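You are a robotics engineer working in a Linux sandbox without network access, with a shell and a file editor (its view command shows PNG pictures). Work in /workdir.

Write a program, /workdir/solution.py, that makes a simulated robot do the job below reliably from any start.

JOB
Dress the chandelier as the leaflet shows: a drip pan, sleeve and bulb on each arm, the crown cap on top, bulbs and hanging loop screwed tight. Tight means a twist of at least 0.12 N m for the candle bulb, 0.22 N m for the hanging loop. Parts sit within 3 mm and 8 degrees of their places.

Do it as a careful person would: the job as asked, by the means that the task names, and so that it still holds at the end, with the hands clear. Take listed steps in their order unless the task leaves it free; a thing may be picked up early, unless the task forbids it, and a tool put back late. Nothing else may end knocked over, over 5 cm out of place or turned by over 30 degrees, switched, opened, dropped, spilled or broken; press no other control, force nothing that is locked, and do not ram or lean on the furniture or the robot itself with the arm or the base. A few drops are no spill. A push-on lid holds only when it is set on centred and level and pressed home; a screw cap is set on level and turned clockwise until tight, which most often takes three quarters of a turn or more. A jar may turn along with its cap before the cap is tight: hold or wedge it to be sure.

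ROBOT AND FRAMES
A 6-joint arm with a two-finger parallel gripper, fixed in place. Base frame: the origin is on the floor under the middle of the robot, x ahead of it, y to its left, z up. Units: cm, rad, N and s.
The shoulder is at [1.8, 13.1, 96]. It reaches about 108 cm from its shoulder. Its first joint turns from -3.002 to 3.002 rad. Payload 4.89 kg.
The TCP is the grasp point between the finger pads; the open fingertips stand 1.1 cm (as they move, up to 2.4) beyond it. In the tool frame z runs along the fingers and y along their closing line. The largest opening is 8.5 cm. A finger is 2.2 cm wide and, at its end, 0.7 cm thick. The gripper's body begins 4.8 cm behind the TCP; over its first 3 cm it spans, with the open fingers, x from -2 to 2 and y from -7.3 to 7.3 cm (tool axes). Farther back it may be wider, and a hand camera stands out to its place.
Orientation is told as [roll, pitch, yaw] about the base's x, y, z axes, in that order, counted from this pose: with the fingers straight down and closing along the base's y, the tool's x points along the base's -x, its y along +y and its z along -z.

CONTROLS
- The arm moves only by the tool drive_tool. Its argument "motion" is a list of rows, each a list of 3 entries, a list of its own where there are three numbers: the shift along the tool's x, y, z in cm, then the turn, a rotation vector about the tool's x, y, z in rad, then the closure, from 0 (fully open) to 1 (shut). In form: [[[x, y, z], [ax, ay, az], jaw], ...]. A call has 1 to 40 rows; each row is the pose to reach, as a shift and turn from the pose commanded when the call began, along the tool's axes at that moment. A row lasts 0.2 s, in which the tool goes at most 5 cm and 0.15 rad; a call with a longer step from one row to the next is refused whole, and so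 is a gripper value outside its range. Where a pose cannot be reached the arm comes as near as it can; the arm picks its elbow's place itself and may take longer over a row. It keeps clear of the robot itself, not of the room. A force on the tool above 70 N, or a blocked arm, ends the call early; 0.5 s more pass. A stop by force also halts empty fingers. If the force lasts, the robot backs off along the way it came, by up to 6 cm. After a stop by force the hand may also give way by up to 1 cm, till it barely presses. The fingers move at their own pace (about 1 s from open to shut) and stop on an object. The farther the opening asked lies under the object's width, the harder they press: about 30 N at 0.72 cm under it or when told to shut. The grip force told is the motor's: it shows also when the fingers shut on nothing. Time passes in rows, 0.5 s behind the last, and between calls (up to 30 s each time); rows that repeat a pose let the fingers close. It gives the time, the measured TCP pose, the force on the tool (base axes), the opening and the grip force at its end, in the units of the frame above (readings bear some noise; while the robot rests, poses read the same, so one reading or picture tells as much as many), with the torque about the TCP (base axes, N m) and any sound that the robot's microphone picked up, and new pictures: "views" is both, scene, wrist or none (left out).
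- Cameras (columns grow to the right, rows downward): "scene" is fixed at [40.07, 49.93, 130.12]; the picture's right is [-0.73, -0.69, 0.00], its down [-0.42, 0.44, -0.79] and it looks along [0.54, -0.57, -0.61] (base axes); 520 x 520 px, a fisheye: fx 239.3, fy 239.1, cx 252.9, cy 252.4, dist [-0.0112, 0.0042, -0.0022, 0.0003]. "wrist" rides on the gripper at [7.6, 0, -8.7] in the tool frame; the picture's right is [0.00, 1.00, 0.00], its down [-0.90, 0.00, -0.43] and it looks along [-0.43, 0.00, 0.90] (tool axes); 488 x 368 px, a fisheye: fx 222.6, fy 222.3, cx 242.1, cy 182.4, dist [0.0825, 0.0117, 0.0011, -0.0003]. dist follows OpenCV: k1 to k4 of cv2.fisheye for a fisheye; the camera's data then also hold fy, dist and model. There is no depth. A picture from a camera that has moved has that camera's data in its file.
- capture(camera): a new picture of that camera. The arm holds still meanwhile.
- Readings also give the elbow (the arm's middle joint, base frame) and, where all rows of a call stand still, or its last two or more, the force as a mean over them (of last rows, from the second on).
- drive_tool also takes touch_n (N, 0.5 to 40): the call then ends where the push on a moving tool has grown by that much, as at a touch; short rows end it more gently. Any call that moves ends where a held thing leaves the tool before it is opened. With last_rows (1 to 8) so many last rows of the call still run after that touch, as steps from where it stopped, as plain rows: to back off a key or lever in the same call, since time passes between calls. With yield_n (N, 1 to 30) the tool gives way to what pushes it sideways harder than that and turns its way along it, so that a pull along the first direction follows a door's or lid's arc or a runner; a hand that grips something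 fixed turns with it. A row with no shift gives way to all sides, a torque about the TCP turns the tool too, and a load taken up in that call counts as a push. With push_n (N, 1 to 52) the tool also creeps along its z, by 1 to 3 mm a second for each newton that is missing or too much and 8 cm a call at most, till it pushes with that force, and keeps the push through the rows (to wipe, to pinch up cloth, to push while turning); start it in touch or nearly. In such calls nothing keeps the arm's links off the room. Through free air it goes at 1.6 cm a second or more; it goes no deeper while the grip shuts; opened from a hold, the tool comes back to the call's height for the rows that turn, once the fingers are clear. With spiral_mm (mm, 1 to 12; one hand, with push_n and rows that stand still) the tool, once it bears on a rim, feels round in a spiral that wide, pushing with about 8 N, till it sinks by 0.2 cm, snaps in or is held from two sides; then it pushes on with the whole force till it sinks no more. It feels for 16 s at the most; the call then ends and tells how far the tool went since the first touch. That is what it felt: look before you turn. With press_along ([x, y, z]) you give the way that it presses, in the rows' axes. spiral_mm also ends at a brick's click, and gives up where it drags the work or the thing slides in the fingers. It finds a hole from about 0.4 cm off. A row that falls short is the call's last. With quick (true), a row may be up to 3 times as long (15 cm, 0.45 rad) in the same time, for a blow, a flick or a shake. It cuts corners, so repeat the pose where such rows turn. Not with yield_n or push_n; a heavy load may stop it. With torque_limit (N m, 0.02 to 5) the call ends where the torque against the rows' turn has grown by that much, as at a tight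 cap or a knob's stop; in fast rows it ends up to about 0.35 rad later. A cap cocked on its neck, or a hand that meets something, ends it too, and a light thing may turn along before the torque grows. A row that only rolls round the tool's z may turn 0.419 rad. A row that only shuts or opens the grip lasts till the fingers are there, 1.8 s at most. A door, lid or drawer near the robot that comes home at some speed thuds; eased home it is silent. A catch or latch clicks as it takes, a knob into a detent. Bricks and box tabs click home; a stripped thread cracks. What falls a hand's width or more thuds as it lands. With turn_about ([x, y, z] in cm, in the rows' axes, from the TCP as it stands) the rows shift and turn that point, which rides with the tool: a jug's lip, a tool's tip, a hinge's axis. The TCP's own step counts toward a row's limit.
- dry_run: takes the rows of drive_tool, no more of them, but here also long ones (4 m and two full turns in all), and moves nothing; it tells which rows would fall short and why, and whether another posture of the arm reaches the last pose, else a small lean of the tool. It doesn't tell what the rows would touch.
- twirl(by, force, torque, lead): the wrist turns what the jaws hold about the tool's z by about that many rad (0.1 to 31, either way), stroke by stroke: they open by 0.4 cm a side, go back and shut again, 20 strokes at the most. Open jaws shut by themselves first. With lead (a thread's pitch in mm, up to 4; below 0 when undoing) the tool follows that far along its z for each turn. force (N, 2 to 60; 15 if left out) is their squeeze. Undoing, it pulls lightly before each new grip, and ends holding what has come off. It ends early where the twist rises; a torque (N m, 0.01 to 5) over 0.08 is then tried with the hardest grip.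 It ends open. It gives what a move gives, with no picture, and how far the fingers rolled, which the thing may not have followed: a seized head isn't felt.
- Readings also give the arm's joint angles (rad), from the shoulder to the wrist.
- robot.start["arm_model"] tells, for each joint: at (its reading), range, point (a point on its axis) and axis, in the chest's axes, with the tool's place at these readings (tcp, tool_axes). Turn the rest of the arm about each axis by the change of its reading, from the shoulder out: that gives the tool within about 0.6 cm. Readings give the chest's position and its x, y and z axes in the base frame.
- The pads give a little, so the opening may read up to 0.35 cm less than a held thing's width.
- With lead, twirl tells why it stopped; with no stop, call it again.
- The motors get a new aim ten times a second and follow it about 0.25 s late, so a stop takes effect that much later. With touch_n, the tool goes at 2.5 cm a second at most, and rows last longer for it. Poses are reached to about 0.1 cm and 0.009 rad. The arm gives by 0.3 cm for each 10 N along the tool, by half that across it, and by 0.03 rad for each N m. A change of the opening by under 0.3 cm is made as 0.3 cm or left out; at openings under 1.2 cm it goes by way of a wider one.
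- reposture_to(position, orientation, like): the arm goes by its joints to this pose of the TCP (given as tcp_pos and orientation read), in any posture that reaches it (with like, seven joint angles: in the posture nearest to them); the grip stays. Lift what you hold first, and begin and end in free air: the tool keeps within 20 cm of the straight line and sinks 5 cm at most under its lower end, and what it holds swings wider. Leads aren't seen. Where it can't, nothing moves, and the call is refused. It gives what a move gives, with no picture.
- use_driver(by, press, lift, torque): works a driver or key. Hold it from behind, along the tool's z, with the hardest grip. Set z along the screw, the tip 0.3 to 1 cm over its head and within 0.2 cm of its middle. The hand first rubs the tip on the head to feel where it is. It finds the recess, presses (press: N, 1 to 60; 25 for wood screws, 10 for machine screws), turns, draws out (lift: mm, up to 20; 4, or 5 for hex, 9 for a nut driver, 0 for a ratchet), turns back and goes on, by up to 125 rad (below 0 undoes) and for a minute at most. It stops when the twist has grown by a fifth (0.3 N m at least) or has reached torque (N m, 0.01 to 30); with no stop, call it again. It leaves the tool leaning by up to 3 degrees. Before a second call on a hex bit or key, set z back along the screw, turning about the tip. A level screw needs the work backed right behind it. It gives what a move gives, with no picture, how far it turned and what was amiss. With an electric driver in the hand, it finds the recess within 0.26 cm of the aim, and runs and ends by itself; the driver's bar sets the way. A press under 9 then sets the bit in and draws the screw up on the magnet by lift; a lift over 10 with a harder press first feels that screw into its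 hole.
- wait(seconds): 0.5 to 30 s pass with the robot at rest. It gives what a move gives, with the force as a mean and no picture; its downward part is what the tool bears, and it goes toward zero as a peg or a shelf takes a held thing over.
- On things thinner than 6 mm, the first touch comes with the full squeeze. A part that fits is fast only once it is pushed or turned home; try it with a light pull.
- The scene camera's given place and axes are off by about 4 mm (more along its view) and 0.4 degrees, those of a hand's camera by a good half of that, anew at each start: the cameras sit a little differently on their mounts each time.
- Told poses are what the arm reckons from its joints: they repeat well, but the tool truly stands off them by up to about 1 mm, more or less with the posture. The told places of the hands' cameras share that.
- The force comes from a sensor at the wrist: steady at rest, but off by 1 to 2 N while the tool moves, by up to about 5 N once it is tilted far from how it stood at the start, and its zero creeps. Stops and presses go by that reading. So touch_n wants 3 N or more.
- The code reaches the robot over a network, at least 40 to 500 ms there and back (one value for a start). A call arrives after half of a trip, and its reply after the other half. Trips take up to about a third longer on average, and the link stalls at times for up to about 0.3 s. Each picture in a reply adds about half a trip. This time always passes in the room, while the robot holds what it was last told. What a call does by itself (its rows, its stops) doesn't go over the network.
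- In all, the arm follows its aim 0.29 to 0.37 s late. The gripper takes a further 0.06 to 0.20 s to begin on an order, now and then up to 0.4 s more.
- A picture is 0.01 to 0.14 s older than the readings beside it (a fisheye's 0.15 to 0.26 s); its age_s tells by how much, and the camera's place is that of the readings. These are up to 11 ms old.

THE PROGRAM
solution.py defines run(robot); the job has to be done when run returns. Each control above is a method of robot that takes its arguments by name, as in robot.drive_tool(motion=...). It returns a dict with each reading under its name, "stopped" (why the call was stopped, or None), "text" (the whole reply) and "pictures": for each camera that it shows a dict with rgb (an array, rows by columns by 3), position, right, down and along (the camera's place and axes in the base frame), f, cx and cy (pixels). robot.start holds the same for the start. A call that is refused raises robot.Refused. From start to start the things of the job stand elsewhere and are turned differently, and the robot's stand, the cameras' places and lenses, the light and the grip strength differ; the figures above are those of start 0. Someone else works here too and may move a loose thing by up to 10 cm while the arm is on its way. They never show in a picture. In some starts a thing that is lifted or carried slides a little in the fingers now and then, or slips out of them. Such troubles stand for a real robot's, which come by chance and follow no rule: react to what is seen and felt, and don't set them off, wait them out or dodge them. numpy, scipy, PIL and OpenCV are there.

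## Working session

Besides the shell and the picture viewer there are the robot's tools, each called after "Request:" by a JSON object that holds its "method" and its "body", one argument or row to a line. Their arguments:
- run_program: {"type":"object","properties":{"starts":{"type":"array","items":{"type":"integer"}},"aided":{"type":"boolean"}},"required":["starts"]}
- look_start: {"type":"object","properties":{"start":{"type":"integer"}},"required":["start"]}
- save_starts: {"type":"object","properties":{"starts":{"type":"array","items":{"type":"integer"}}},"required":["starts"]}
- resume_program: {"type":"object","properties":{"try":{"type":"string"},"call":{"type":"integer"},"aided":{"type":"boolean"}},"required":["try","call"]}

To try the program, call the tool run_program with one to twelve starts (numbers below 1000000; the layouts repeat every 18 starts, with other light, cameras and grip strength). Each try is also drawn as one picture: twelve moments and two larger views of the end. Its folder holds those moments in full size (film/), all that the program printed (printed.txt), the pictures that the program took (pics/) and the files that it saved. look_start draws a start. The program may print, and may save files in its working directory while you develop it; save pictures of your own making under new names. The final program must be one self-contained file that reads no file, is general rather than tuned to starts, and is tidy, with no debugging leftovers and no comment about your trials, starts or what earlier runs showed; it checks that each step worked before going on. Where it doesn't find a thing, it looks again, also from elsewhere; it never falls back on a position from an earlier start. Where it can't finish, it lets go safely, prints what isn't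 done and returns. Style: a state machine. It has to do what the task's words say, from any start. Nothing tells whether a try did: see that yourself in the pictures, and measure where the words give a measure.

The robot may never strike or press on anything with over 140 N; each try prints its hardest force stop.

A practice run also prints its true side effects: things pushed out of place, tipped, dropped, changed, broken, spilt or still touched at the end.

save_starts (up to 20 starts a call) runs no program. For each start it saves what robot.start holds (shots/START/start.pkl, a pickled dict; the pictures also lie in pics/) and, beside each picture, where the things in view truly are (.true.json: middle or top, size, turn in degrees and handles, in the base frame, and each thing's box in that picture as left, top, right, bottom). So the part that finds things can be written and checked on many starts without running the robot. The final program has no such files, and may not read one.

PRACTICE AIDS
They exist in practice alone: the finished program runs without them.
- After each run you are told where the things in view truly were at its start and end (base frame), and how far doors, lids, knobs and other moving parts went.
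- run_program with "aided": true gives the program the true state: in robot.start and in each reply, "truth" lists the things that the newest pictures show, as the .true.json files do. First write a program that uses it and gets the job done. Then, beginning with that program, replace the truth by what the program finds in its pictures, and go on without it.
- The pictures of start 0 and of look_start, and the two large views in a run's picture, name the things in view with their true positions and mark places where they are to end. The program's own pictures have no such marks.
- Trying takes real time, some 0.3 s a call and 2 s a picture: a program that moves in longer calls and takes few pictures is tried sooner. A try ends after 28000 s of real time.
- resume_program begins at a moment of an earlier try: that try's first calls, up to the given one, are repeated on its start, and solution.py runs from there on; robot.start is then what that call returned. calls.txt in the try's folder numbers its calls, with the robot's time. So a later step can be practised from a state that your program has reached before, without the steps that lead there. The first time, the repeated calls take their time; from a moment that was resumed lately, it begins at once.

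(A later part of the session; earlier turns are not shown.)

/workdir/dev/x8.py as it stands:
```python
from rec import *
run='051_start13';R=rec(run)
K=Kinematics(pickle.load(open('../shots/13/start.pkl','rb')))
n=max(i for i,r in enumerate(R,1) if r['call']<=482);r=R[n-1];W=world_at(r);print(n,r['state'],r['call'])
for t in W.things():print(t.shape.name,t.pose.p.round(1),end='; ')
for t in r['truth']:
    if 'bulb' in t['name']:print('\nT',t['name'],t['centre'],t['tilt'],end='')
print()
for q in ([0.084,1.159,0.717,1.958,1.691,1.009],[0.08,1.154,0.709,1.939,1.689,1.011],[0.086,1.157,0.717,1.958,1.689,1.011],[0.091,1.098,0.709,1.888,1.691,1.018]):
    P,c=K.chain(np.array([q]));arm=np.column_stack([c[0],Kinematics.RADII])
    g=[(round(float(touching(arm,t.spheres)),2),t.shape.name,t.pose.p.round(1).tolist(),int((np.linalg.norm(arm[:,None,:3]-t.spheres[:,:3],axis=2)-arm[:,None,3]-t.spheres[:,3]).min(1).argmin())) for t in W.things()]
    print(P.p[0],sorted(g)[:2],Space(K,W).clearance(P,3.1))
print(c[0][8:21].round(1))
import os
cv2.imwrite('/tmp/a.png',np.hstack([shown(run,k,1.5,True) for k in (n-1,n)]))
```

```bash
cd /workdir/dev; python3 x8.py; grep -n "LEANT" -r ../runs/051_start13/*.txt | head -20; cat src/50_world.py
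```

```text
148 grip 480
chandelier [76.5  0.1 74. ]; bulb block [ 79.4 -24.6  74. ]; peg board [80.3 20.1 74. ]; leaflet [96.8 22.3 74. ]; drip pan [86.4 10.  82.8]; drip pan [66.6 10.  82.8]; drip pan [66.6 -9.8 82.8]; drip pan [86.4 -9.8 82.8]; candle sleeve [86.4 10.  83.1]; candle sleeve [66.6 -9.8 83.1]; candle sleeve [86.4 -9.8 83.1]; candle sleeve [66.6 10.  83.1]; candle bulb [66.6 10.  89.5]; candle bulb [66.6 -9.8 89.5]; hanging loop [69.8 32.4 75.7]; candle bulb [ 59.9 -14.9  75.7]; crown cap [ 79.8 -13.7  74. ]; candle bulb [93.  17.7 75.7]; 
T candle bulb [63.3, -11.4, 75.7] 90
T candle bulb [66.6, -9.9, 94.4] 0
T candle bulb [95.8, 13.7, 75.7] 91
T candle bulb [66.6, 9.9, 94.4] 0
[93.087 17.87  78.094] [(0.38, 'chandelier', [76.5, 0.1, 74.0], 18), (1.37, 'candle bulb', [66.6, 10.0, 89.5], 16)] [0.244]
[93.08  17.563 78.699] [(0.45, 'chandelier', [76.5, 0.1, 74.0], 18), (1.91, 'candle bulb', [66.6, 10.0, 89.5], 16)] [0.447]
[93.083 18.095 78.265] [(0.57, 'chandelier', [76.5, 0.1, 74.0], 18), (1.39, 'candle bulb', [66.6, 10.0, 89.5], 16)] [0.389]
[92.552 18.442 83.031] [(3.61, 'chandelier', [76.5, 0.1, 74.0], 18), (4.43, 'candle bulb', [66.6, 10.0, 89.5], 16)] [2.]
[[ 43.6   4.  115.4]
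 [ 46.9   4.3 114.6]
 [ 50.2   4.6 113.8]
 [ 53.5   4.9 113. ]
 [ 56.7   5.2 112.2]
 [ 60.    5.5 111.4]
 [ 63.3   5.8 110.6]
 [ 66.6   6.1 109.8]
 [ 69.8   6.4 109. ]
 [ 73.1   6.7 108.2]
 [ 76.4   7.  107.4]
 [ 79.7   7.3 106.6]
 [ 82.9   7.6 105.9]]
../runs/051_start13/log.txt:511:   LEANT ] the forearm leant on something, up to 36 N chest position: [-0.09, 0 [0.084, 1.154, 0.0, 0.731, 1.969, 1.688, 1.016]
../runs/051_start13/log.txt:516:   LEANT ] the forearm leant on something, up to 61 N chest position: [-0.17, 0 [0.084, 1.157, 0.0, 0.723, 1.967, 1.686, 1.009]
../runs/051_start13/log.txt:518:   LEANT ] the forearm leant on something, up to 67 N chest position: [-0.14, 0 [0.084, 1.159, 0.0, 0.717, 1.958, 1.691, 1.009]
../runs/051_start13/log.txt:520:   LEANT ] the forearm leant on something, up to 63 N chest position: [0.0, 0.0 [0.08, 1.154, 0.0, 0.709, 1.939, 1.689, 1.011]
../runs/051_start13/log.txt:522:   LEANT ] the forearm leant on something, up to 22 N chest position: [0.0, 0.0 [0.086, 1.155, 0.0, 0.721, 1.96, 1.691, 1.011]
../runs/051_start13/log.txt:524:   LEANT ] the forearm leant on something, up to 8 N chest position: [-0.01, 0. [0.086, 1.157, 0.0, 0.717, 1.958, 1.689, 1.011]
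../runs/051_start13/log.txt:526:   LEANT ] the forearm leant on something, up to 8 N chest position: [0.01, -0. [0.091, 1.098, 0.0, 0.709, 1.888, 1.691, 1.018]
../runs/051_start13/log.txt:594:   LEANT ] the forearm leant on something, up to 12 N chest position: [0.0, 0.0 [0.084, 1.178, 0.0, 0.672, 1.918, 1.693, 1.045]
../runs/051_start13/log.txt:598:   LEANT ] the forearm leant on something, up to 21 N chest position: [-0.01, 0 [0.084, 1.176, 0.0, 0.677, 1.923, 1.691, 1.044]
../runs/051_start13/log.txt:600:   LEANT ] the forearm leant on something, up to 26 N chest position: [-0.02, 0 [0.086, 1.175, 0.0, 0.681, 1.925, 1.698, 1.049]
../runs/051_start13/log.txt:602:   LEANT ] the forearm leant on something, up to 10 N chest position: [0.01, -0 [0.084, 1.129, 0.0, 0.634, 1.829, 1.698, 1.047]
# ---------------------------------------------------------------- what is where

class Thing:
    """A shape in its place."""

    def __init__(self, shape, pose):
        self.shape, self.pose = shape, pose
        self.slack = shape in THREADS       # it still has to be screwed tight
        self.studied = False                # it has been measured from several sides

    @property
    def spheres(self):
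        return placed(self.pose, self.shape.spheres)

    @property
    def middle(self):
        return self.spheres[:, :3].mean(0)

    @property
    def lowest(self):
        return (self.spheres[:, 2] - self.spheres[:, 3]).min()

    @property
    def upturned(self):
        return self.shape in TOPPLES and self.pose.R[2, 2] < 0

    @property
    def symmetric(self):
        """It looks the same from all sides."""
        return abs(self.pose.R[2, 2]) > .9 and self.shape is not LOOP

    @property
    def grips(self):
        return STRADDLES if self.shape is LOOP and self.pose.R[2, 2] > .8 else GRIPS[self.shape]

    @property
    def leaning(self):
        """It rests in none of its usual ways."""
        tilts = np.arccos(np.clip([pose.R[2, 2] for pose in [self.pose, UPRIGHT] + self.shape.rests], -1, 1))
        return abs(tilts[1:] - tilts[0]).min() > .13


def reversed_pose(shape, pose):
    """The pose of a sleeve or bulb that is turned end for end."""
    return pose * upside_down(10.3 if shape is BULB else 7.2)


def wrong_way_round(shape, found, view, mask):
    """Whether a fit is of a bulb that matches better when turned end for end; from afar its two ends look alike."""
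    def match(pose):
        return np.mean([fit(BULB, pose, [view], [mask], (.3, .3, .3, .04, .04, .04), spans=(8, 6) + SPANS,
                            contrast=contrast).match for contrast in (None, ANY_CONTRAST)])
    if shape is not BULB or found.seen < .25:
        return False
    return match(reversed_pose(BULB, found.pose)) > max(match(found.pose), .3) + .035


def touching(a, b):
    """How far two sets of spheres stay apart; below zero where they overlap."""
    return (np.linalg.norm(a[:, None, :3] - b[:, :3], axis=2) - a[:, None, 3] - b[:, 3]).min()


def largest_patch(cells, grain):
    """The largest connected patch of marked cells, without what is thinner than grain; all cells if there is none."""
    cells = cv2.morphologyEx(np.uint8(cells), cv2.MORPH_OPEN, np.ones((grain, grain)))
    count, labels, stats, _ = cv2.connectedComponentsWithStats(cells)
    return labels == (1 + stats[1:, 4].argmax() if count > 1 else 0)


class World:
    """The table, the chandelier, the furnishings and the parts, as last seen."""
    # What is searched for: the shape, its way of resting, the height looked at, the turns tried, and the least score.
    SEARCHES = [(BULB, 0, 1.75, 15, .35), (PAN, 0, 1.1, 1, .25), (CAP, 0, 1., 1, .25),
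                (SLEEVE, 0, 5., 1, .2), (SLEEVE, 1, 1.3, 12, .3), (LOOP, 0, 1., 24, .3), (LOOP, 1, 2.6, 16, .35)]

    def __init__(self):
        self.chandelier = self.table = self.half = None
        self.furnishings, self.loose, self.fitted = [], [], []
        self.failed = []        # tool poses in which taking or putting on a part went wrong
        self.chance = np.random.default_rng(0)

    def failures(self, thing):
        return sum(np.linalg.norm(pose.p - thing.middle) < 6 for pose in self.failed)

    def things(self, *without):
        return [t for t in [self.chandelier] + self.furnishings + self.fitted + self.loose if t and t not in without]

    def spheres(self, *without):
        return np.vstack([t.spheres for t in self.things(*without)] + [np.zeros((0, 4))])

    def posts(self, shape):
        """The points on the table under the posts that still lack a part of this shape."""
        spots = [SOCKET_RADIUS * heading(i * np.pi / 2) for i in range(4)] if ORDER.count(shape) > 1 else [np.zeros(3)]
        return [p for p in self.chandelier.pose.apply(np.array(spots))
                if not any(t.shape is shape and np.linalg.norm((t.pose.p - p)[:2]) < 3 for t in self.fitted)]

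    def post_under(self, thing):
        """The point under the post on which a loose part stands upright; None if it stands on none."""
        foot = thing.pose.p - UP * MOUNTS[thing.shape].rest
        spots = [spot for spot in self.posts(thing.shape) if np.linalg.norm(spot - foot) < 1.1]
        return spots[0] if spots and thing.pose.R[2, 2] > .98 else None

    def put_on(self, thing, spot, R):
        """Notes that a part now rests on the post over this point, turned about like these axes."""
        self.loose.remove(thing)
        self.fitted.append(thing)
        thing.pose = Pose(spot + UP * MOUNTS[thing.shape].rest, axes(UP, R[:, 0]))

    def masks(self, views, things):
        """For each view the pixels that these things leave clear; the chandelier's flat foot hides nothing."""
        spheres = np.vstack([t.spheres[t.spheres[:, 2] > TABLE + .6] if t is self.chandelier else t.spheres
                             for t in things])
        return [view.clear_of(spheres) for view in views]

    def sight(self, view, target, *without):
        """The pixels of a view in which nothing stands before the target, given as spheres."""
        spheres = self.spheres(*without)
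        distances, to_target = (np.linalg.norm(s[:, :3] - view.camera.p, axis=1) for s in (spheres, target))
        spheres = spheres[(distances < to_target.mean()) & (spheres[:, 2] > target[:, 2].min())]
        apart = (np.linalg.norm(spheres[:, None, :3] - target[:, :3], axis=2) - target[:, 3]).min(1) > .5
        return view.clear_of(spheres[apart])

    def on_table(self, points, margin=0.):
        return (abs((points - self.table.p) @ self.table.R)[..., :2] + margin < self.half).all(-1)

    def ground(self, point):
        """The height of the highest thing that may bear a part at this place."""
        x, y, _ = abs(self.chandelier.pose.inverse().apply(point))
        tops = [t.shape.pieces[0][1][:, 2].max() for t in self.furnishings
                if t.shape is not LEAFLET and (abs(t.pose.inverse().apply(point))[:2] < (15, 4)).all()]
        return TABLE + max(tops + [.75 * (x + y < 9.9)])

    def find_chandelier(self, views):
        plan = Plan(views, [v.free for v in views], (-60, -110), (120, 110), .5)
        yaws = np.radians(np.arange(0, 90, 2))
        fits = [fit(CHANDELIER, pose, views) for pose in plan.search(SOCKETS, UPRIGHT, 13, yaws, .3, 4)]
        fits = [f for f in fits if f.match > .4 and f.seen > 1]
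        if fits:
            self.chandelier = Thing(CHANDELIER, max(fits, key=lambda f: f.match).pose)
        return bool(fits)

    def find_furnishings(self, views):
        """The table's edges, the two wooden racks and the leaflet."""
        centre, self.furnishings = self.chandelier.pose.p, []
        masks = self.masks(views, [self.chandelier] + self.fitted)
        plan = Plan(views, masks, centre - 85, centre + 85, .5)
        top = plan.grid[largest_patch(plan.layer(TABLE, 'table') > .4, 5)]
        middle, size, angle = cv2.minAreaRect(np.float32(top[:, :2]))
        back = heading(math.radians(angle + 90 * (size[0] > size[1])))
        self.table = Pose(np.array([*middle, TABLE]), axes(UP, np.cross(back, UP) * np.sign(back[:2] @ middle)))
        self.half = np.array([max(size), min(size)]) / 2
        for pose in plan.search(BLOCK, UPRIGHT, 2, np.radians(np.arange(0, 180, 5)), .42, 4, self.on_table):
            fits = {shape: fit(shape, pose, views, masks, spans=(6, 4, 3, 2, 1, 1)) for shape in (BLOCK, BOARD)}
            shape, found = max(fits.items(), key=lambda item: item[1].match)
            if found.match > .5 and all(t.shape is not shape for t in self.furnishings):
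                self.furnishings.append(Thing(shape, found.pose))
        masks = self.masks(views, [self.chandelier] + self.fitted + self.furnishings)
        plan = Plan(views, masks, centre - 85, centre + 85, .5)
        yaws = bearing(self.table.R[:, 0]) + np.radians(np.arange(-60, 61, 3))
        fits = [fit(LEAFLET, pose, views, masks, (3, 3, .005, 1e-4, 1e-4, 1), spans=(12, 8, 6, 4, 3, 2, 1, 1))
                for pose in plan.search(LEAFLET, UPRIGHT, 0, yaws, .4, 3, lambda p: self.on_table(p, 12), 'other')]
        self.furnishings += [Thing(LEAFLET, f.pose) for f in sorted(fits, key=lambda f: -f.match)[:1]]

    @staticmethod
    def measure(shape, pose, views, masks, spans=SPANS):
        """Fits a resting part, either way up; one that rests on something else may be at any height."""
        thing = Thing(shape, pose)
        contrast = ANY_CONTRAST if pose.p[2] > TABLE + 7 else ON_WOOD if thing.lowest > TABLE + .9 else None
        rise, lean = (.2, .06) if thing.leaning else (.1, .01) if thing.lowest > TABLE + .3 else (.005, 1e-4)
        spread = (1, 1, rise, lean, lean, 1e-4 if thing.symmetric else 1)
        fits = [fit(shape, pose, views, masks, spread, spans=spans, contrast=contrast)]
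        if shape in TOPPLES and not thing.leaning:
            flipped = pose * shape.rests[1]
            fits.append(fit(shape, flipped, views, masks, spread, spans=(8, 6) + spans, contrast=contrast))
        fits = [f._replace(match=f.match - .1 * Thing(shape, f.pose).upturned) for f in fits]
        return max(fits, key=lambda f: f.match - .3 * abs(Thing(shape, f.pose).lowest - thing.lowest))

    @staticmethod
    def measure_freely(shape, starts, views, masks):
        """The best fit, at any slant, from some rough starts."""
        def loosely(start, spans):
            contrast = ANY_CONTRAST if start.p[2] > TABLE + 7 else None
            found = fit(shape, start, views, masks, (1, 1, 1, .4, .4, .4), spans=spans, contrast=contrast)
            return found._replace(match=found.match - .1 - (Thing(shape, found.pose).lowest < TABLE - .35))
        rough = sorted((loosely(start, (8, 5, 4, 3, 2)) for start in starts), key=lambda f: f.match)[-3:]
        return max((loosely(found.pose, (2, 1.5, 1, 1)) for found in rough), key=lambda f: f.match)

    def measure_leaning(self, shape, pose, views, masks):
        """Fits a part that may have come to rest on something."""
        middle, sides = Thing(shape, pose).middle, [pose] + [pose * shape.rests[-1]] * (shape in TOPPLES)
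        starts = [side.turned(turn(slant * heading(i * np.pi / 2)), middle).moved(UP * rise)
                  for side in sides for slant, rise, i in [(0, .7, 0), (0, 2.6, 0)] + [(.45, 1., i) for i in range(4)]]
        return self.measure_freely(shape, starts, views, masks)

    def measure_askew(self, thing, views):
        """Fits a part that may hang askew on the top of its post."""
        shape, top = thing.shape, np.append(thing.pose.p[:2], TABLE + MOUNTS[thing.shape].entry - .1)
        masks = [self.sight(view, placed(UPRIGHT.moved(top), shape.spheres), thing) for view in views]
        starts = [Pose(top, turn(.33 * heading(i * np.pi / 3)) @ turn(UP * k * np.pi / 6))
                  for i in range(6) for k in range(6 if shape is LOOP else 1)]
        return self.measure_freely(shape, starts, views, masks)

    def measure_nearby(self, thing, view):
        """Fits a resting part in a close picture; if it has rolled or been nudged, its surroundings are searched."""
        shape, masks = thing.shape, [self.sight(view, thing.spheres, thing)]
        found = self.measure(shape, thing.pose, [view], masks)
        if found.match > .65:
            return found
        others, yaws = self.spheres(thing), (0,) if thing.symmetric else (-.35, 0, .35)
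        starts = [thing.pose.turned(turn(UP * yaw), thing.middle).moved((x, y, 0))
                  for x, y, yaw in itertools.product(np.arange(-2, 3), np.arange(-2, 3), yaws)]
        fits = [self.measure(shape, start, [view], masks, spans=(8, 6) + SPANS) for start in starts]
        fits = [f for f in fits if f.match > max(.6, found.match + .15) and f.seen > .5
                and touching(placed(f.pose, shape.spheres), others) > -.8]
        return max([found] + fits, key=lambda f: f.match)

    def measure_on_post(self, thing, views, highest=0.):
        """Fits a part that is on its post, where it may have turned, or sit higher than thought, up to this height."""
        shape, fits = thing.shape, []
        spread = (.08, .08, .2, .02, .02, .2 if shape is LOOP else 1e-4)
        yaws = np.arange(8 if shape is LOOP else 1) * np.pi / 8
        for rise, yaw in itertools.product(np.arange(0, max(highest - thing.pose.p[2], .1), .5), yaws):
            pose = thing.pose.turned(turn(UP * yaw), thing.pose.p).moved(UP * rise)
            masks = [self.sight(view, placed(pose, shape.spheres), thing) for view in views]
            found = [fit(shape, pose, views, masks, spread, contrast=contrast) for contrast in (None, ANY_CONTRAST)]
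            fits += [(f.match - .08 * (rise > 0) - .08 * (yaw > 0) - (f.seen < .3), f) for f in found]
        return max(fits, key=lambda f: f[0])[1]

    def find_parts(self, views, leaning):
        """Looks for the parts that are not yet fitted, also for leaning ones if so told; tells whether it found all.

        A part that stays missing keeps its last place, to be kept clear of and looked at from close by."""
        tall = [self.chandelier] + self.fitted + [t for t in self.furnishings if t.shape is LEAFLET]
        masks = self.masks(views, tall)
        reach = self.table.apply(corners((*-self.half, 0), (*self.half, 0)))
        plan, candidates = Plan(views, masks, reach.min(0) - 3, reach.max(0) + 3, .3), []
        before, self.loose, wanted = self.loose, [], list(ORDER)
        for thing in self.fitted:
            wanted.remove(thing.shape)
        for shape, rest, z, turns, floor in (s for s in self.SEARCHES if s[0] in wanted):
            yaws = np.arange(turns) * (2 if shape is LOOP else 1) * np.pi / turns
            count = 24 if z > 3 else 12
            for pose in plan.search(shape, shape.rests[rest], z, yaws, floor, count, lambda p: self.on_table(p, -1)):
                starts = [pose] + [reversed_pose(shape, pose)] * (shape is BULB)
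                for start, lift in itertools.product(starts, {0., self.ground(Thing(shape, pose).middle) - TABLE}):
                    candidates.append((shape, self.measure(shape, start.moved(UP * lift), views, masks)))
        candidates += [(t.shape, self.measure(t.shape, t.pose, views, masks)) for t in before]

        def vacant(shape, found):
            return shape in wanted and touching(placed(found.pose, shape.spheres), self.spheres()) > -.8
        for threshold in (.72, .55):
            if threshold < .7:
                masks = self.masks(views, tall + self.loose)
                candidates = [(s, self.measure(s, f.pose, views, masks)) for s, f in candidates
                              if s in wanted and f.match > .15]
                doubtful = sorted((c for c in candidates if leaning and vacant(*c)), key=lambda c: -c[1].match)[:12]
                candidates += [(s, self.measure_leaning(s, f.pose, views, masks)) for s, f in doubtful]
            for shape, found in sorted(candidates, key=lambda c: -c[1].match):
                if found.match > threshold and found.seen > .8 and vacant(shape, found):
                    self.loose.append(Thing(shape, found.pose))
                    wanted.remove(shape)
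        self.loose += [t for t in before if t.shape in wanted
                       and not any(np.linalg.norm(t.middle - new.middle) < 2 for new in self.loose)]
        return not wanted
```

```bash
cd /workdir/dev; cat src/30_shapes.py; cat x7.py
```

```text
# ---------------------------------------------------------------- the things

def lathe(*profile, at=(0, 0)):
    """Points on the surface of revolution with these (radius, height) corners."""
    a = np.linspace(0, 2 * np.pi, 40, endpoint=False)
    return np.vstack([np.column_stack([at[0] + r * np.cos(a), at[1] + r * np.sin(a), 0 * a + z]) for r, z in profile])


def corners(low, high):
    return np.array(list(itertools.product(*zip(low, high))), float)


def hoop(radius, z, size, n):
    """Spheres (rows of x, y, z, radius) round a level circle."""
    return np.array([[*(radius * heading(2 * np.pi * i / n))[:2], z, size] for i in range(n)])


def beads(*path):
    """Overlapping spheres along a path of (x, y, z, radius)."""
    path = np.array(path, float)
    return np.vstack([np.linspace(a, b, 2 + int(np.linalg.norm((b - a)[:3]) / min(a[3], b[3])), endpoint=False)
                      for a, b in zip(path, path[1:])] + [path[-1:]])


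def slab(length, width, top, size):
    """Spheres that fill a plate up to its top."""
    x, y = (np.linspace(size * .8 - s / 2, s / 2 - size * .8, round(s / size / 1.3)) for s in (length, width))
    return np.array([[a, b, top - size * .85, size] for a in x for b in y])


def placed(pose, spheres):
    return np.column_stack([pose.apply(spheres[:, :3]), spheres[:, 3]])


def fourfold(spheres):
    return np.vstack([placed(Pose(np.zeros(3), turn(UP * i * np.pi / 2)), spheres) for i in range(4)])


# A shape has convex pieces, each with its colour, for its outline; spheres for clearance; and its ways of resting.
# A part's own z is its axis, and its origin is the end that goes on first.
@dataclass(eq=False)
class Shape:
    name: str
    pieces: list
    spheres: np.ndarray
    rests: list = field(default_factory=list)


UPRIGHT = Pose(np.zeros(3), np.eye(3))


def upside_down(height):
    return Pose(UP * height, turn([np.pi, 0, 0]))


def lying(middle, height, droop=0.):
    """Resting along x, with the axis at this height at its middle."""
    R = turn([0, np.pi / 2 + droop, 0]) @ turn(UP * np.pi / 2)
    return Pose(UP * height - R @ (UP * middle), R)


GLASS = [(.9, 2.2), (1.42, 3.3), (1.68, 4.3), (1.74, 5.15), (1.66, 6.1), (1.42, 7.2), (.92, 8.5), (.28, 9.6), (.1, 9.7)]
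RING = placed(Pose(UP * 3.9, turn([np.pi / 2, 0, 0])), hoop(1.695, 0, .385, 32))
BALL = np.array([heading(i * 2.4) * math.sqrt(1 - z * z) + UP * z for i, z in enumerate(np.linspace(-1, 1, 60))])

PAN = Shape('drip pan', [('bronze', lathe((1.9, 0), (2.81, .75), (2.81, 1.6)))],
            np.vstack([hoop(2.4, 1.2, .45, 24), hoop(1.6, .55, .5, 14)]), [UPRIGHT, upside_down(1.6)])
SLEEVE = Shape('candle sleeve', [('pale', lathe((1.26, 0), (1.26, 7.12)))],
               np.vstack([beads((0, 0, 1.2, 1.28), (0, 0, 5.9, 1.28)), hoop(.9, 6.8, .38, 10), hoop(.9, .3, .38, 10)]),
               [UPRIGHT, lying(3.55, 1.2)])
BULB = Shape('candle bulb', [('white', lathe(*GLASS)), ('white', lathe((.85, 1.5), (.9, 2.3))),
                             ('pale', lathe((.25, 0), (.53, .4), (.53, 1.6)))],
             beads((0, 0, .5, .58), (0, 0, 1.3, .6), (0, 0, 2.2, 1.05), (0, 0, 3.5, 1.45), (0, 0, 5.15, 1.75),
                   (0, 0, 7, 1.42), (0, 0, 8.4, .92), (0, 0, 9.3, .42)), [lying(4.85, 1.73)])
CAP = Shape('crown cap', [('bronze', lathe((2.38, 0), (2.38, .91), (.9, 1.5)))],
            np.vstack([hoop(1.98, .48, .47, 20), hoop(1.1, .9, .55, 10)]), [UPRIGHT, upside_down(1.5)])
LOOP = Shape('hanging loop', [('pale', lathe((1.4, 0), (1.4, .9), (1.15, 1.55), (.7, 2.2))),
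                              ('pale', (RING[:, None, :3] + .385 * BALL).reshape(-1, 3))],
             np.vstack([RING, hoop(.97, .45, .47, 10), [[0, 0, 1.15, 1.2]]]), [lying(3., 1., .227), UPRIGHT])
ORDER = [PAN] * 4 + [SLEEVE] * 4 + [BULB] * 4 + [CAP, LOOP]

SOCKET_RADIUS, SOCKET_TOP, STUD_TOP = 14., 15.88, 25.92
SOCKET = Shape('socket', [('dark', lathe((.9, 8.78), (.9, SOCKET_TOP)))],
               np.vstack([beads((0, 0, 9.4, .95), (0, 0, SOCKET_TOP - .9, .95)), hoop(.6, SOCKET_TOP - .3, .35, 8)]))
STUD = Shape('stud', [('brass', lathe((.47, 23.3), (.47, STUD_TOP)))],
             beads((0, 0, 23.5, .5), (0, 0, STUD_TOP - .4, .5)))
SOCKETS = Shape('sockets', [('dark', SOCKET.pieces[0][1] + SOCKET_RADIUS * heading(i * np.pi / 2)) for i in range(4)],
                fourfold(SOCKET.spheres + (SOCKET_RADIUS, 0, 0, 0)))
DIAGONAL = Pose(np.zeros(3), turn(UP * np.pi / 4))
ARM = [(2.4, 6), (3.4, 7), (4.65, 7.3), (5.7, 6.55), (8.2, 4), (9.5, 3), (11, 2.6), (12.5, 3.05), (13.4, 4.2),
       (14, 6.3), (14, 8)]
WIRE = [(7.4, 4.9), (6.5, 7.85), (5.9, 11.1), (5.4, 18.1), (4.9, 20.4), (3.75, 21.7), (2.3, 22.1)]
BRANCH = np.vstack([beads(*((r, 0, z, .48) for r, z in ARM)), beads(*((r, 0, z, .45) for r, z in WIRE)),
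                    hoop(.8, 8.4, .45, 8) + (SOCKET_RADIUS, 0, 0, 0), [[6.9, 0, .75, .58]]])
STEM = np.vstack([beads((0, 0, 1, 1.7), (0, 0, 6, 2.1)), hoop(2, 7.4, .7, 14), beads((0, 0, 8, .9), (0, 0, 21, .9)),
                  hoop(1.3, 22.5, .85, 10), hoop(1.3, 21.6, .85, 10)])
FOOT = Shape('foot', [('dark', DIAGONAL.apply(corners((-6, -6, 0), (6, 6, .6))))],
             placed(DIAGONAL, slab(12, 12, .85, .6)))
CHANDELIER = Shape('chandelier', SOCKETS.pieces + STUD.pieces + FOOT.pieces,
                   np.vstack([SOCKETS.spheres, STUD.spheres, fourfold(BRANCH), STEM, FOOT.spheres]))

BLOCK = Shape('bulb block', [('wood', corners((-14, -3, 0), (14, 3, 2.6)))],
              np.vstack([slab(28, 6, 2.6, .65), slab(28, 6, 1.4, .65)]))
BOARD = Shape('peg board', [('wood', corners((-14, -3, 0), (14, 3, 1.2)))],
              np.vstack([slab(28, 6, 1.2, .65)] + [[[x, 0, 2.1, .75]] for x in (-11, -3.65, 3.65, 11)]))
LEANING = Pose(np.array([0, 9.1, 12.7]), turn([.947, 0, 0]))
LEAFLET = Shape('leaflet', [('white', LEANING.apply(corners((-20.9, -15.6, -.1), (20.9, 15.6, 0)))),
                            ('white', corners((-20.9, 0, 0), (20.9, 18.2, .1)))],
                np.vstack([placed(LEANING, slab(42.4, 31.8, .4, 1.4)), beads((-20, 2, 0, 1.3), (-20, 17.5, 0, 1.3)),
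                           beads((20, 2, 0, 1.3), (20, 17.5, 0, 1.3))]))


def station(height, tilt=0.):
    return Pose(UP * height, turn([tilt, 0, 0]))


# A grip closes across the z axis of a frame in the part, centred on its origin unless aside says otherwise. Its pitch,
# in degrees, is the angle between the fingers and this axis, positive with the camera low: best, least and greatest.
# Skew is how many degrees the pads may be off parallel to it.
# A part goes onto the chandelier only in a firm grip; the others serve to move it out of a corner.
Grip = namedtuple('Grip', 'frame width best least most firm skew aside', defaults=(False, 0., 0.))
EYE = station(3.9, -1.798)
GRIPS = {PAN: [Grip(station(1.3), 5.55, 0, 0, 48, True), Grip(station(.4, np.pi), 5.55, 45, 0, 50)],
         SLEEVE: [Grip(station(6.), 2.5, 10, 0, 150, True, 7), Grip(station(4.4), 2.5, 45, 30, 150, True, 7)],
         BULB: [Grip(station(5.15), 3.45, 45, 0, 150, True), Grip(station(7.2), 3.3, 90, 25, 150),
                Grip(station(3.2), 3.3, 90, 25, 150), Grip(station(.3), 1.3, 90, 60, 155)],
         CAP: [Grip(station(.7), 4.7, 0, 0, 30, True), Grip(station(.9), 4.7, 30, 30, 55),
               Grip(station(.3, np.pi), 4.7, 48, 0, 55)],
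         LOOP: [Grip(station(.7), 2.6, 68, 60, 155, True), Grip(station(.3), 2.8, 110, 60, 160, skew=15),
                Grip(EYE, 4.15, 0, 0, 30), Grip(EYE, 1.45, 0, 0, 30, aside=1.4), Grip(EYE, 1.45, 0, 0, 30, aside=-1.4)]}
# A loop that stands on its nut is taken from above, with its ring between the fingers; on the stud also from the side.
STRADDLES = [Grip(station(.7), 2.6, 15, 0, 45, True), GRIPS[LOOP][0]]
# A sleeve is taken by its very end, straight or slanting, to lengthen the hand.
HOOKS = [Grip(station(6.9), 2.5, pitch, abs(pitch) - 15, abs(pitch) + 15) for pitch in (0, 40, -40, 70, -70)]

# An upturned part topples right way up when it is set on edge, tilted by no more than this.
TOPPLES = {PAN: 1.32, CAP: 1.05}

# How a part is mounted: what shows of its post; and the heights of its origin above the table where it meets the
# post, below which it is surely on, where it comes to rest, and where it ends.
Mount = namedtuple('Mount', 'post entry caught rest home')
SLEEVED = Shape('sleeved socket', [('pale', lathe((1.26, 9.4), (1.26, 16.27)))], SOCKET.spheres)
CAPPED = Shape('capped stud', STUD.pieces + [('bronze', CAP.pieces[0][1] + UP * 23.27)], STUD.spheres)
MOUNTS = {PAN: Mount(SOCKET, SOCKET_TOP, 13., 8.8, 8.8),
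          SLEEVE: Mount(SOCKET, SOCKET_TOP, 12.5, 9.15, 9.15),
          BULB: Mount(SLEEVED, 16.3, 15.95, 15.55, 14.85),
          CAP: Mount(STUD, STUD_TOP, 23.9, 23.27, 23.27),
          LOOP: Mount(CAPPED, STUD_TOP, 25.78, 25.6, 24.7)}

# How a part is screwed: the height on it that the fingertips reach down to, its width there, the openings that hold
# and clear it, the hand's tilts in degrees, the thread's lead per turn, and the twist in N m that it is given.
Thread = namedtuple('Thread', 'height width holding clearing tilts lead twist')
NOTCHES = 144       # steps of the hand in one turn
THREADS = {BULB: Thread(3.9, 3.45, 2.8, 5., (0, 8, 16, 24, 32, 40), .25, .19),
           LOOP: Thread(2.75, .77, 0., 5.5, (0,), .15, .38)}
import re,glob,numpy as np
out={'candle bulb':[],'hanging loop':[]}
for f in sorted(glob.glob('../runs/0[2-5]*/log.txt')):
    if f[8:11]<'025':continue
    L=open(f).read().split('\n')
    for i,l in enumerate(L):
        name=next((n for n in out if l.startswith('== insert') and n in l),None)
        if not name:continue
        blk=[]
        for m in L[i+1:i+14]:
            if m.startswith('== ') and not m.startswith('== check'):break
            blk.append(m)
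        mv=[m for m in blk if m.strip().startswith('#')]
        if len(mv)<2:continue
        e=lambda m:float(re.search(r' e \[(.*?)\]',m).group(1).split()[2])
        if 'row' in mv[0]:continue
        d=e(mv[1])-.5;sp=len(mv)>2 and 'spiral' in mv[2]
        if sp:d+=e(mv[2])
        post=[m for m in blk if m.strip().startswith('post')]
        if not post:continue
        ok=not any('MISHAP' in m for m in blk)
        out[name].append((round(d,2),sp,'row' in mv[1],ok,f[8:-8]))
for n,r in out.items():
    d=np.array([a[0] for a in r if a[3]]);print(n,len(r),np.percentile(d,[0,1,5,50,95,100]).round(2))
    print('  lowest ok',sorted(a for a in r if a[3])[:8]);print('  failed',sorted(a for a in r if not a[3]))
```

```bash
cd /workdir/dev; sed -n 500,530p ../runs/051_start13/log.txt | cut -c1-260; echo ...; sed -n 585,606p ../runs/051_start13/log.txt | cut -c1-260; grep -n -B3 -A3 LEANT ../runs/025_start24/log.txt | cut -c1-260 | head -40; grep -l "leant" ../runs/*/calls.txt ../runs/*/printed.txt ../runs/*/*.json 2>/dev/null | head; ls ../runs/050_start152
```

```text
   #472 n28 [93.75 12.32 91.61] e [-0.03 -0.05 -0.05] [1 4 3] F [ 0.   0.7 -0.1] T [-0.08  0.    0.02] w 3.17 0.0 
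   #473 n8 [93.34 18.71 89.98] e [-0.04 -0.06 -0.01] [-2  2  2] F [-0.3  0.1 -0.5] T [-0.01 -0.01  0.  ] w 3.17 0.1 
   #474 n7 [93.28 18.75 82.98] e [-0.1  -0.02 -0.01] [-2  2  4] F [ 0.2  1.  -0.1] T [-0.13  0.04  0.  ] w 3.17 0.1 
   near pic146 candle bulb match 0.71 seen 1.00 at [95.79 13.85 75.73] moved [-0.26 -0.91  0.  ] [-0.  -0.   7.9] T[95.8, 13.7, 75.7] 37.0 91 d=[ 0.01 -0.15 -0.03]
== choose call 475 clock 1476.7 candle bulb fitted 10 
   cpu 9
== approach call 475 clock 1476.7 candle bulb fitted 10 
   pick aside=True cost 8.2 h 0.3 w 1.3 pitch 98 open 3.1 at [95.78 13.87 75.73]
   #476 n13 [92.56 18.26 82.9 ] e [ 0.03  0.04 -0.04] [-1 -4 -2] F [-0.5  0.2 -0.2] T [-0.01 -0.03 -0.01] w 3.17 0.0 
   near pic147 candle bulb match 0.71 seen 1.00 at [95.83 13.8  75.73] moved [ 0.02 -0.06  0.  ] [-0.  -0.   0.2] T[95.8, 13.7, 75.7] 37.0 91 d=[-0.03 -0.1  -0.03]
   #478 n39 touch_ [92.82 17.73 78.68] e [-0.01 -0.05 -0.05] [0 0 2] F [-0.2 -0.1 -0.2] T [ 0.02 -0.02  0.02] w 3.17 0.2 
   LEANT ] the forearm leant on something, up to 36 N chest position: [-0.09, 0 [0.084, 1.154, 0.0, 0.731, 1.969, 1.688, 1.016]
   #479 n7 touch_ [92.85 18.06 78.14] e [-0.16  0.46  0.14] [ 2 -3  3] F [-0.5  0.4 -0.3] T [-0.04 -0.06  0.01] w 3.17 0.0 
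   cpu 3
== grip call 479 clock 1503.6 candle bulb fitted 10 
   near pic148 candle bulb match 0.73 seen 0.80 at [95.91 13.81 75.73] moved [ 0.06 -0.01  0.  ] [0.  0.  0.3] T[95.8, 13.7, 75.7] 37.0 91 d=[-0.11 -0.11 -0.03]
   LEANT ] the forearm leant on something, up to 61 N chest position: [-0.17, 0 [0.084, 1.157, 0.0, 0.723, 1.967, 1.686, 1.009]
   #481 n7 touch_ [93.   18.04 78.19] e [-0.07  0.45  0.19] [ 0 -3  1] F [-0.8  0.4 -0.6] T [-0.07 -0.11  0.02] w 3.17 0.0 
   LEANT ] the forearm leant on something, up to 67 N chest position: [-0.14, 0 [0.084, 1.159, 0.0, 0.717, 1.958, 1.691, 1.009]
   #482 n3 [92.97 17.96 78.11] e [-0.1   0.37  0.11] [-4  3  2] F [ 0.2 -1.   5.2] T [-0.15 -0.05  0.  ] w 1.09 21.3 
   LEANT ] the forearm leant on something, up to 63 N chest position: [0.0, 0.0 [0.08, 1.154, 0.0, 0.709, 1.939, 1.689, 1.011]
   #483 n13 touch_ [93.09 17.53 78.78] e [ 0.02 -0.06 -4.82] [ 0  7 -4] F [-0.1  0.3 -1.1] T [-0.04  0.03 -0.02] w 1.04 19.5 row 6: the arm was blocked (forearm on something o
   LEANT ] the forearm leant on something, up to 22 N chest position: [0.0, 0.0 [0.086, 1.155, 0.0, 0.721, 1.96, 1.691, 1.011]
   #484 n4 touch_ [93.02 17.99 78.18] e [-0.05  0.4   0.18] [-1  2  0] F [-0.5  0.8 -0.7] T [-0.1  -0.04  0.  ] w 1.04 18.6 row 4: the force on the tool changed by as much as
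   LEANT ] the forearm leant on something, up to 8 N chest position: [-0.01, 0. [0.086, 1.157, 0.0, 0.717, 1.958, 1.689, 1.011]
   #485 n3 [93.06 17.99 78.2 ] e [-0.02  0.41  0.07] [-1  1  3] F [-0.6  0.5 -0.7] T [-0.07 -0.06 -0.01] w 3.12 0.0 
   LEANT ] the forearm leant on something, up to 8 N chest position: [0.01, -0. [0.091, 1.098, 0.0, 0.709, 1.888, 1.691, 1.018]
   #486 n13 touch_ [92.55 18.47 83.1 ] e [-0.06  0.33  0.02] [-1  1  3] F [-0.5  0.4 -0.7] T [-0.04 -0.04 -0.02] w 3.12 0.0 
!! MISHAP grip Mishap('stopped in row 6: the arm was blocked (forearm on something outside); the commanded pose is now the measured one')
== recover call 486 clock 1516.7 candle bulb fitted 10 
== survey call 486 clock 1516.7 candle bulb fitted 10 
...
   cpu 38
== choose call 581 clock 1800.0 candle bulb fitted 10 
   cpu 10
== approach call 581 clock 1800.0 candle bulb fitted 10 
   pick aside=True cost 10.2 h 0.3 w 1.3 pitch 98 open 3.1 at [95.9  13.83 75.73]
   #582 n3 [ 54.08  48.06 109.03] e [-0.01 -0.02  0.03] [4 1 3] F [ 0.1 -0.3 -0.2] T [0.06 0.06 0.  ] w 3.17 0.1 
   #583 n39 [82.   32.81 94.02] e [-0.   -0.12  0.06] [6 0 0] F [ 0.1  0.  -1. ] T [-0.04  0.04  0.02] w 3.17 0.1 
   #584 n23 [92.74 18.06 82.99] e [ 0.03 -0.09  0.04] [0 1 1] F [-0.5 -0.1 -0.5] T [-0.01 -0.01  0.  ] w 3.17 0.1 
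   near pic191 candle bulb match 0.71 seen 1.00 at [95.98 13.9  75.73] moved [0.22 0.19 0.  ] [-0.  -0.  -2.1] T[95.9, 13.9, 75.7] 35.0 90 d=[-0.08  0.   -0.03]
   LEANT ] the forearm leant on something, up to 12 N chest position: [0.0, 0.0 [0.084, 1.178, 0.0, 0.672, 1.918, 1.693, 1.045]
   #586 n17 touch_ [93.36 17.92 78.2 ] e [0.03 0.15 0.2 ] [ 1 -1  4] F [-0.1  0.  -0.6] T [-0.01  0.03  0.01] w 3.17 0.1 
== grip call 586 clock 1850.6 candle bulb fitted 10 
   near pic192 candle bulb match 0.70 seen 0.83 at [96.01 13.92 75.73] moved [-0.01  0.    0.  ] [-0.  -0.   0.4] T[95.9, 13.9, 75.7] 35.0 90 d=[-0.11 -0.02 -0.03]
   LEANT ] the forearm leant on something, up to 21 N chest position: [-0.01, 0 [0.084, 1.176, 0.0, 0.677, 1.923, 1.691, 1.044]
   #588 n4 touch_ [93.33 17.96 78.16] e [0.01 0.19 0.16] [ 2 -3 -3] F [-0.1 -0.3 -0.7] T [0.03 0.02 0.  ] w 3.17 0.1 
   LEANT ] the forearm leant on something, up to 26 N chest position: [-0.02, 0 [0.086, 1.175, 0.0, 0.681, 1.925, 1.698, 1.049]
   #589 n3 [93.28 17.83 78.15] e [-0.04  0.06  0.15] [-4 -4 -7] F [-0.1  0.4  3.1] T [0.04 0.   0.  ] w 1.09 21.3 
   LEANT ] the forearm leant on something, up to 10 N chest position: [0.01, -0 [0.084, 1.129, 0.0, 0.634, 1.829, 1.698, 1.047]
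   #590 n13 touch_ [93.32 17.64 83.45] e [-0.   -0.13 -0.15] [-4 -1 -9] F [-1.  -0.3 -0.7] T [ 0.02 -0.09  0.  ] w 1.09 20.5 
== carry call 590 clock 1857.6 candle bulb fitted 10 
   #591 n19 [85.49 16.01 97.4 ] e [ 0.01 -0.05 -0.05] [0 0 0] F [-0.6 -0.1 -1. ] T [ 0.03 -0.02 -0.02] w 1.09 20.7 
   #592 n22 [79.69 30.04 91.32] e [ 3.57 -6.13  2.7 ] [ -48  -80 -857] F [ 0.3 -0.5 -0.2] T [0.05 0.1  0.  ] w 0.8 0.1 row 16: the held thing left the tool; the commande
55-== carry call 39 clock 119.7 hanging loop fitted 0 
56-!! MISHAP carry Mishap('there is no way with the hanging loop')
57-== finish call 39 clock 119.7 hanging loop fitted 0 
58:   LEANT ] the forearm leant on something, up to 65 N chest position: [-0.02, 0 [-0.916, 1.332, 0.0, 0.323, 1.602, 1.408, 2.21]
59-   #40 n17 touch_ [ 73.96 -60.12  78.47] e [ 0.02 -0.38  4.47] [-10 -11  -4] F [-0.4 -0.1 -1.3] T [-0.02 -0.03 -0.01] w 2.55 17.2 row 12: the arm was blocked (forearm on something 
60:   LEANT ] the forearm leant on something, up to 12 N chest position: [0.0, -0. [-0.916, 1.326, 0.0, 0.333, 1.611, 1.408, 2.211]
61-   #41 n3 [ 73.97 -60.16  78.49] e [ 0.01 -0.04  0.02] [-2 -1 -1] F [-0.4  0.2 -0.4] T [-0.07 -0.04 -0.02] w 4.17 0.1 
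62:   LEANT ] the forearm leant on something, up to 12 N chest position: [0.01, 0. [-0.915, 1.325, 0.0, 0.183, 1.459, 1.408, 2.211]
63-   #42 n14 touch_ [ 74.08 -60.1   84.44] e [ 0.12  0.02 -0.03] [0 1 1] F [-0.3 -0.2 -0.5] T [ 0.   -0.04 -0.02] w 4.17 0.0 
64-   #43 n20 [ 68.08 -54.82 106.43] e [-0.   -0.02 -0.01] [0 0 0] F [-0.2 -0.2 -0.5] T [ 0.02 -0.03 -0.03] w 4.17 0.0 
65-   #44 n39 [ 71.24 -24.61 117.32] e [ 0.01  0.03 -0.03] [ 0  3 -2] F [ 0.1 -0.5  0. ] T [ 0.06  0.02 -0.03] w 4.17 0.1 
../runs/022_start13/printed.txt
../runs/023_start7/printed.txt
calls.txt
film
film.png
pics
printed.txt
solution.py
```

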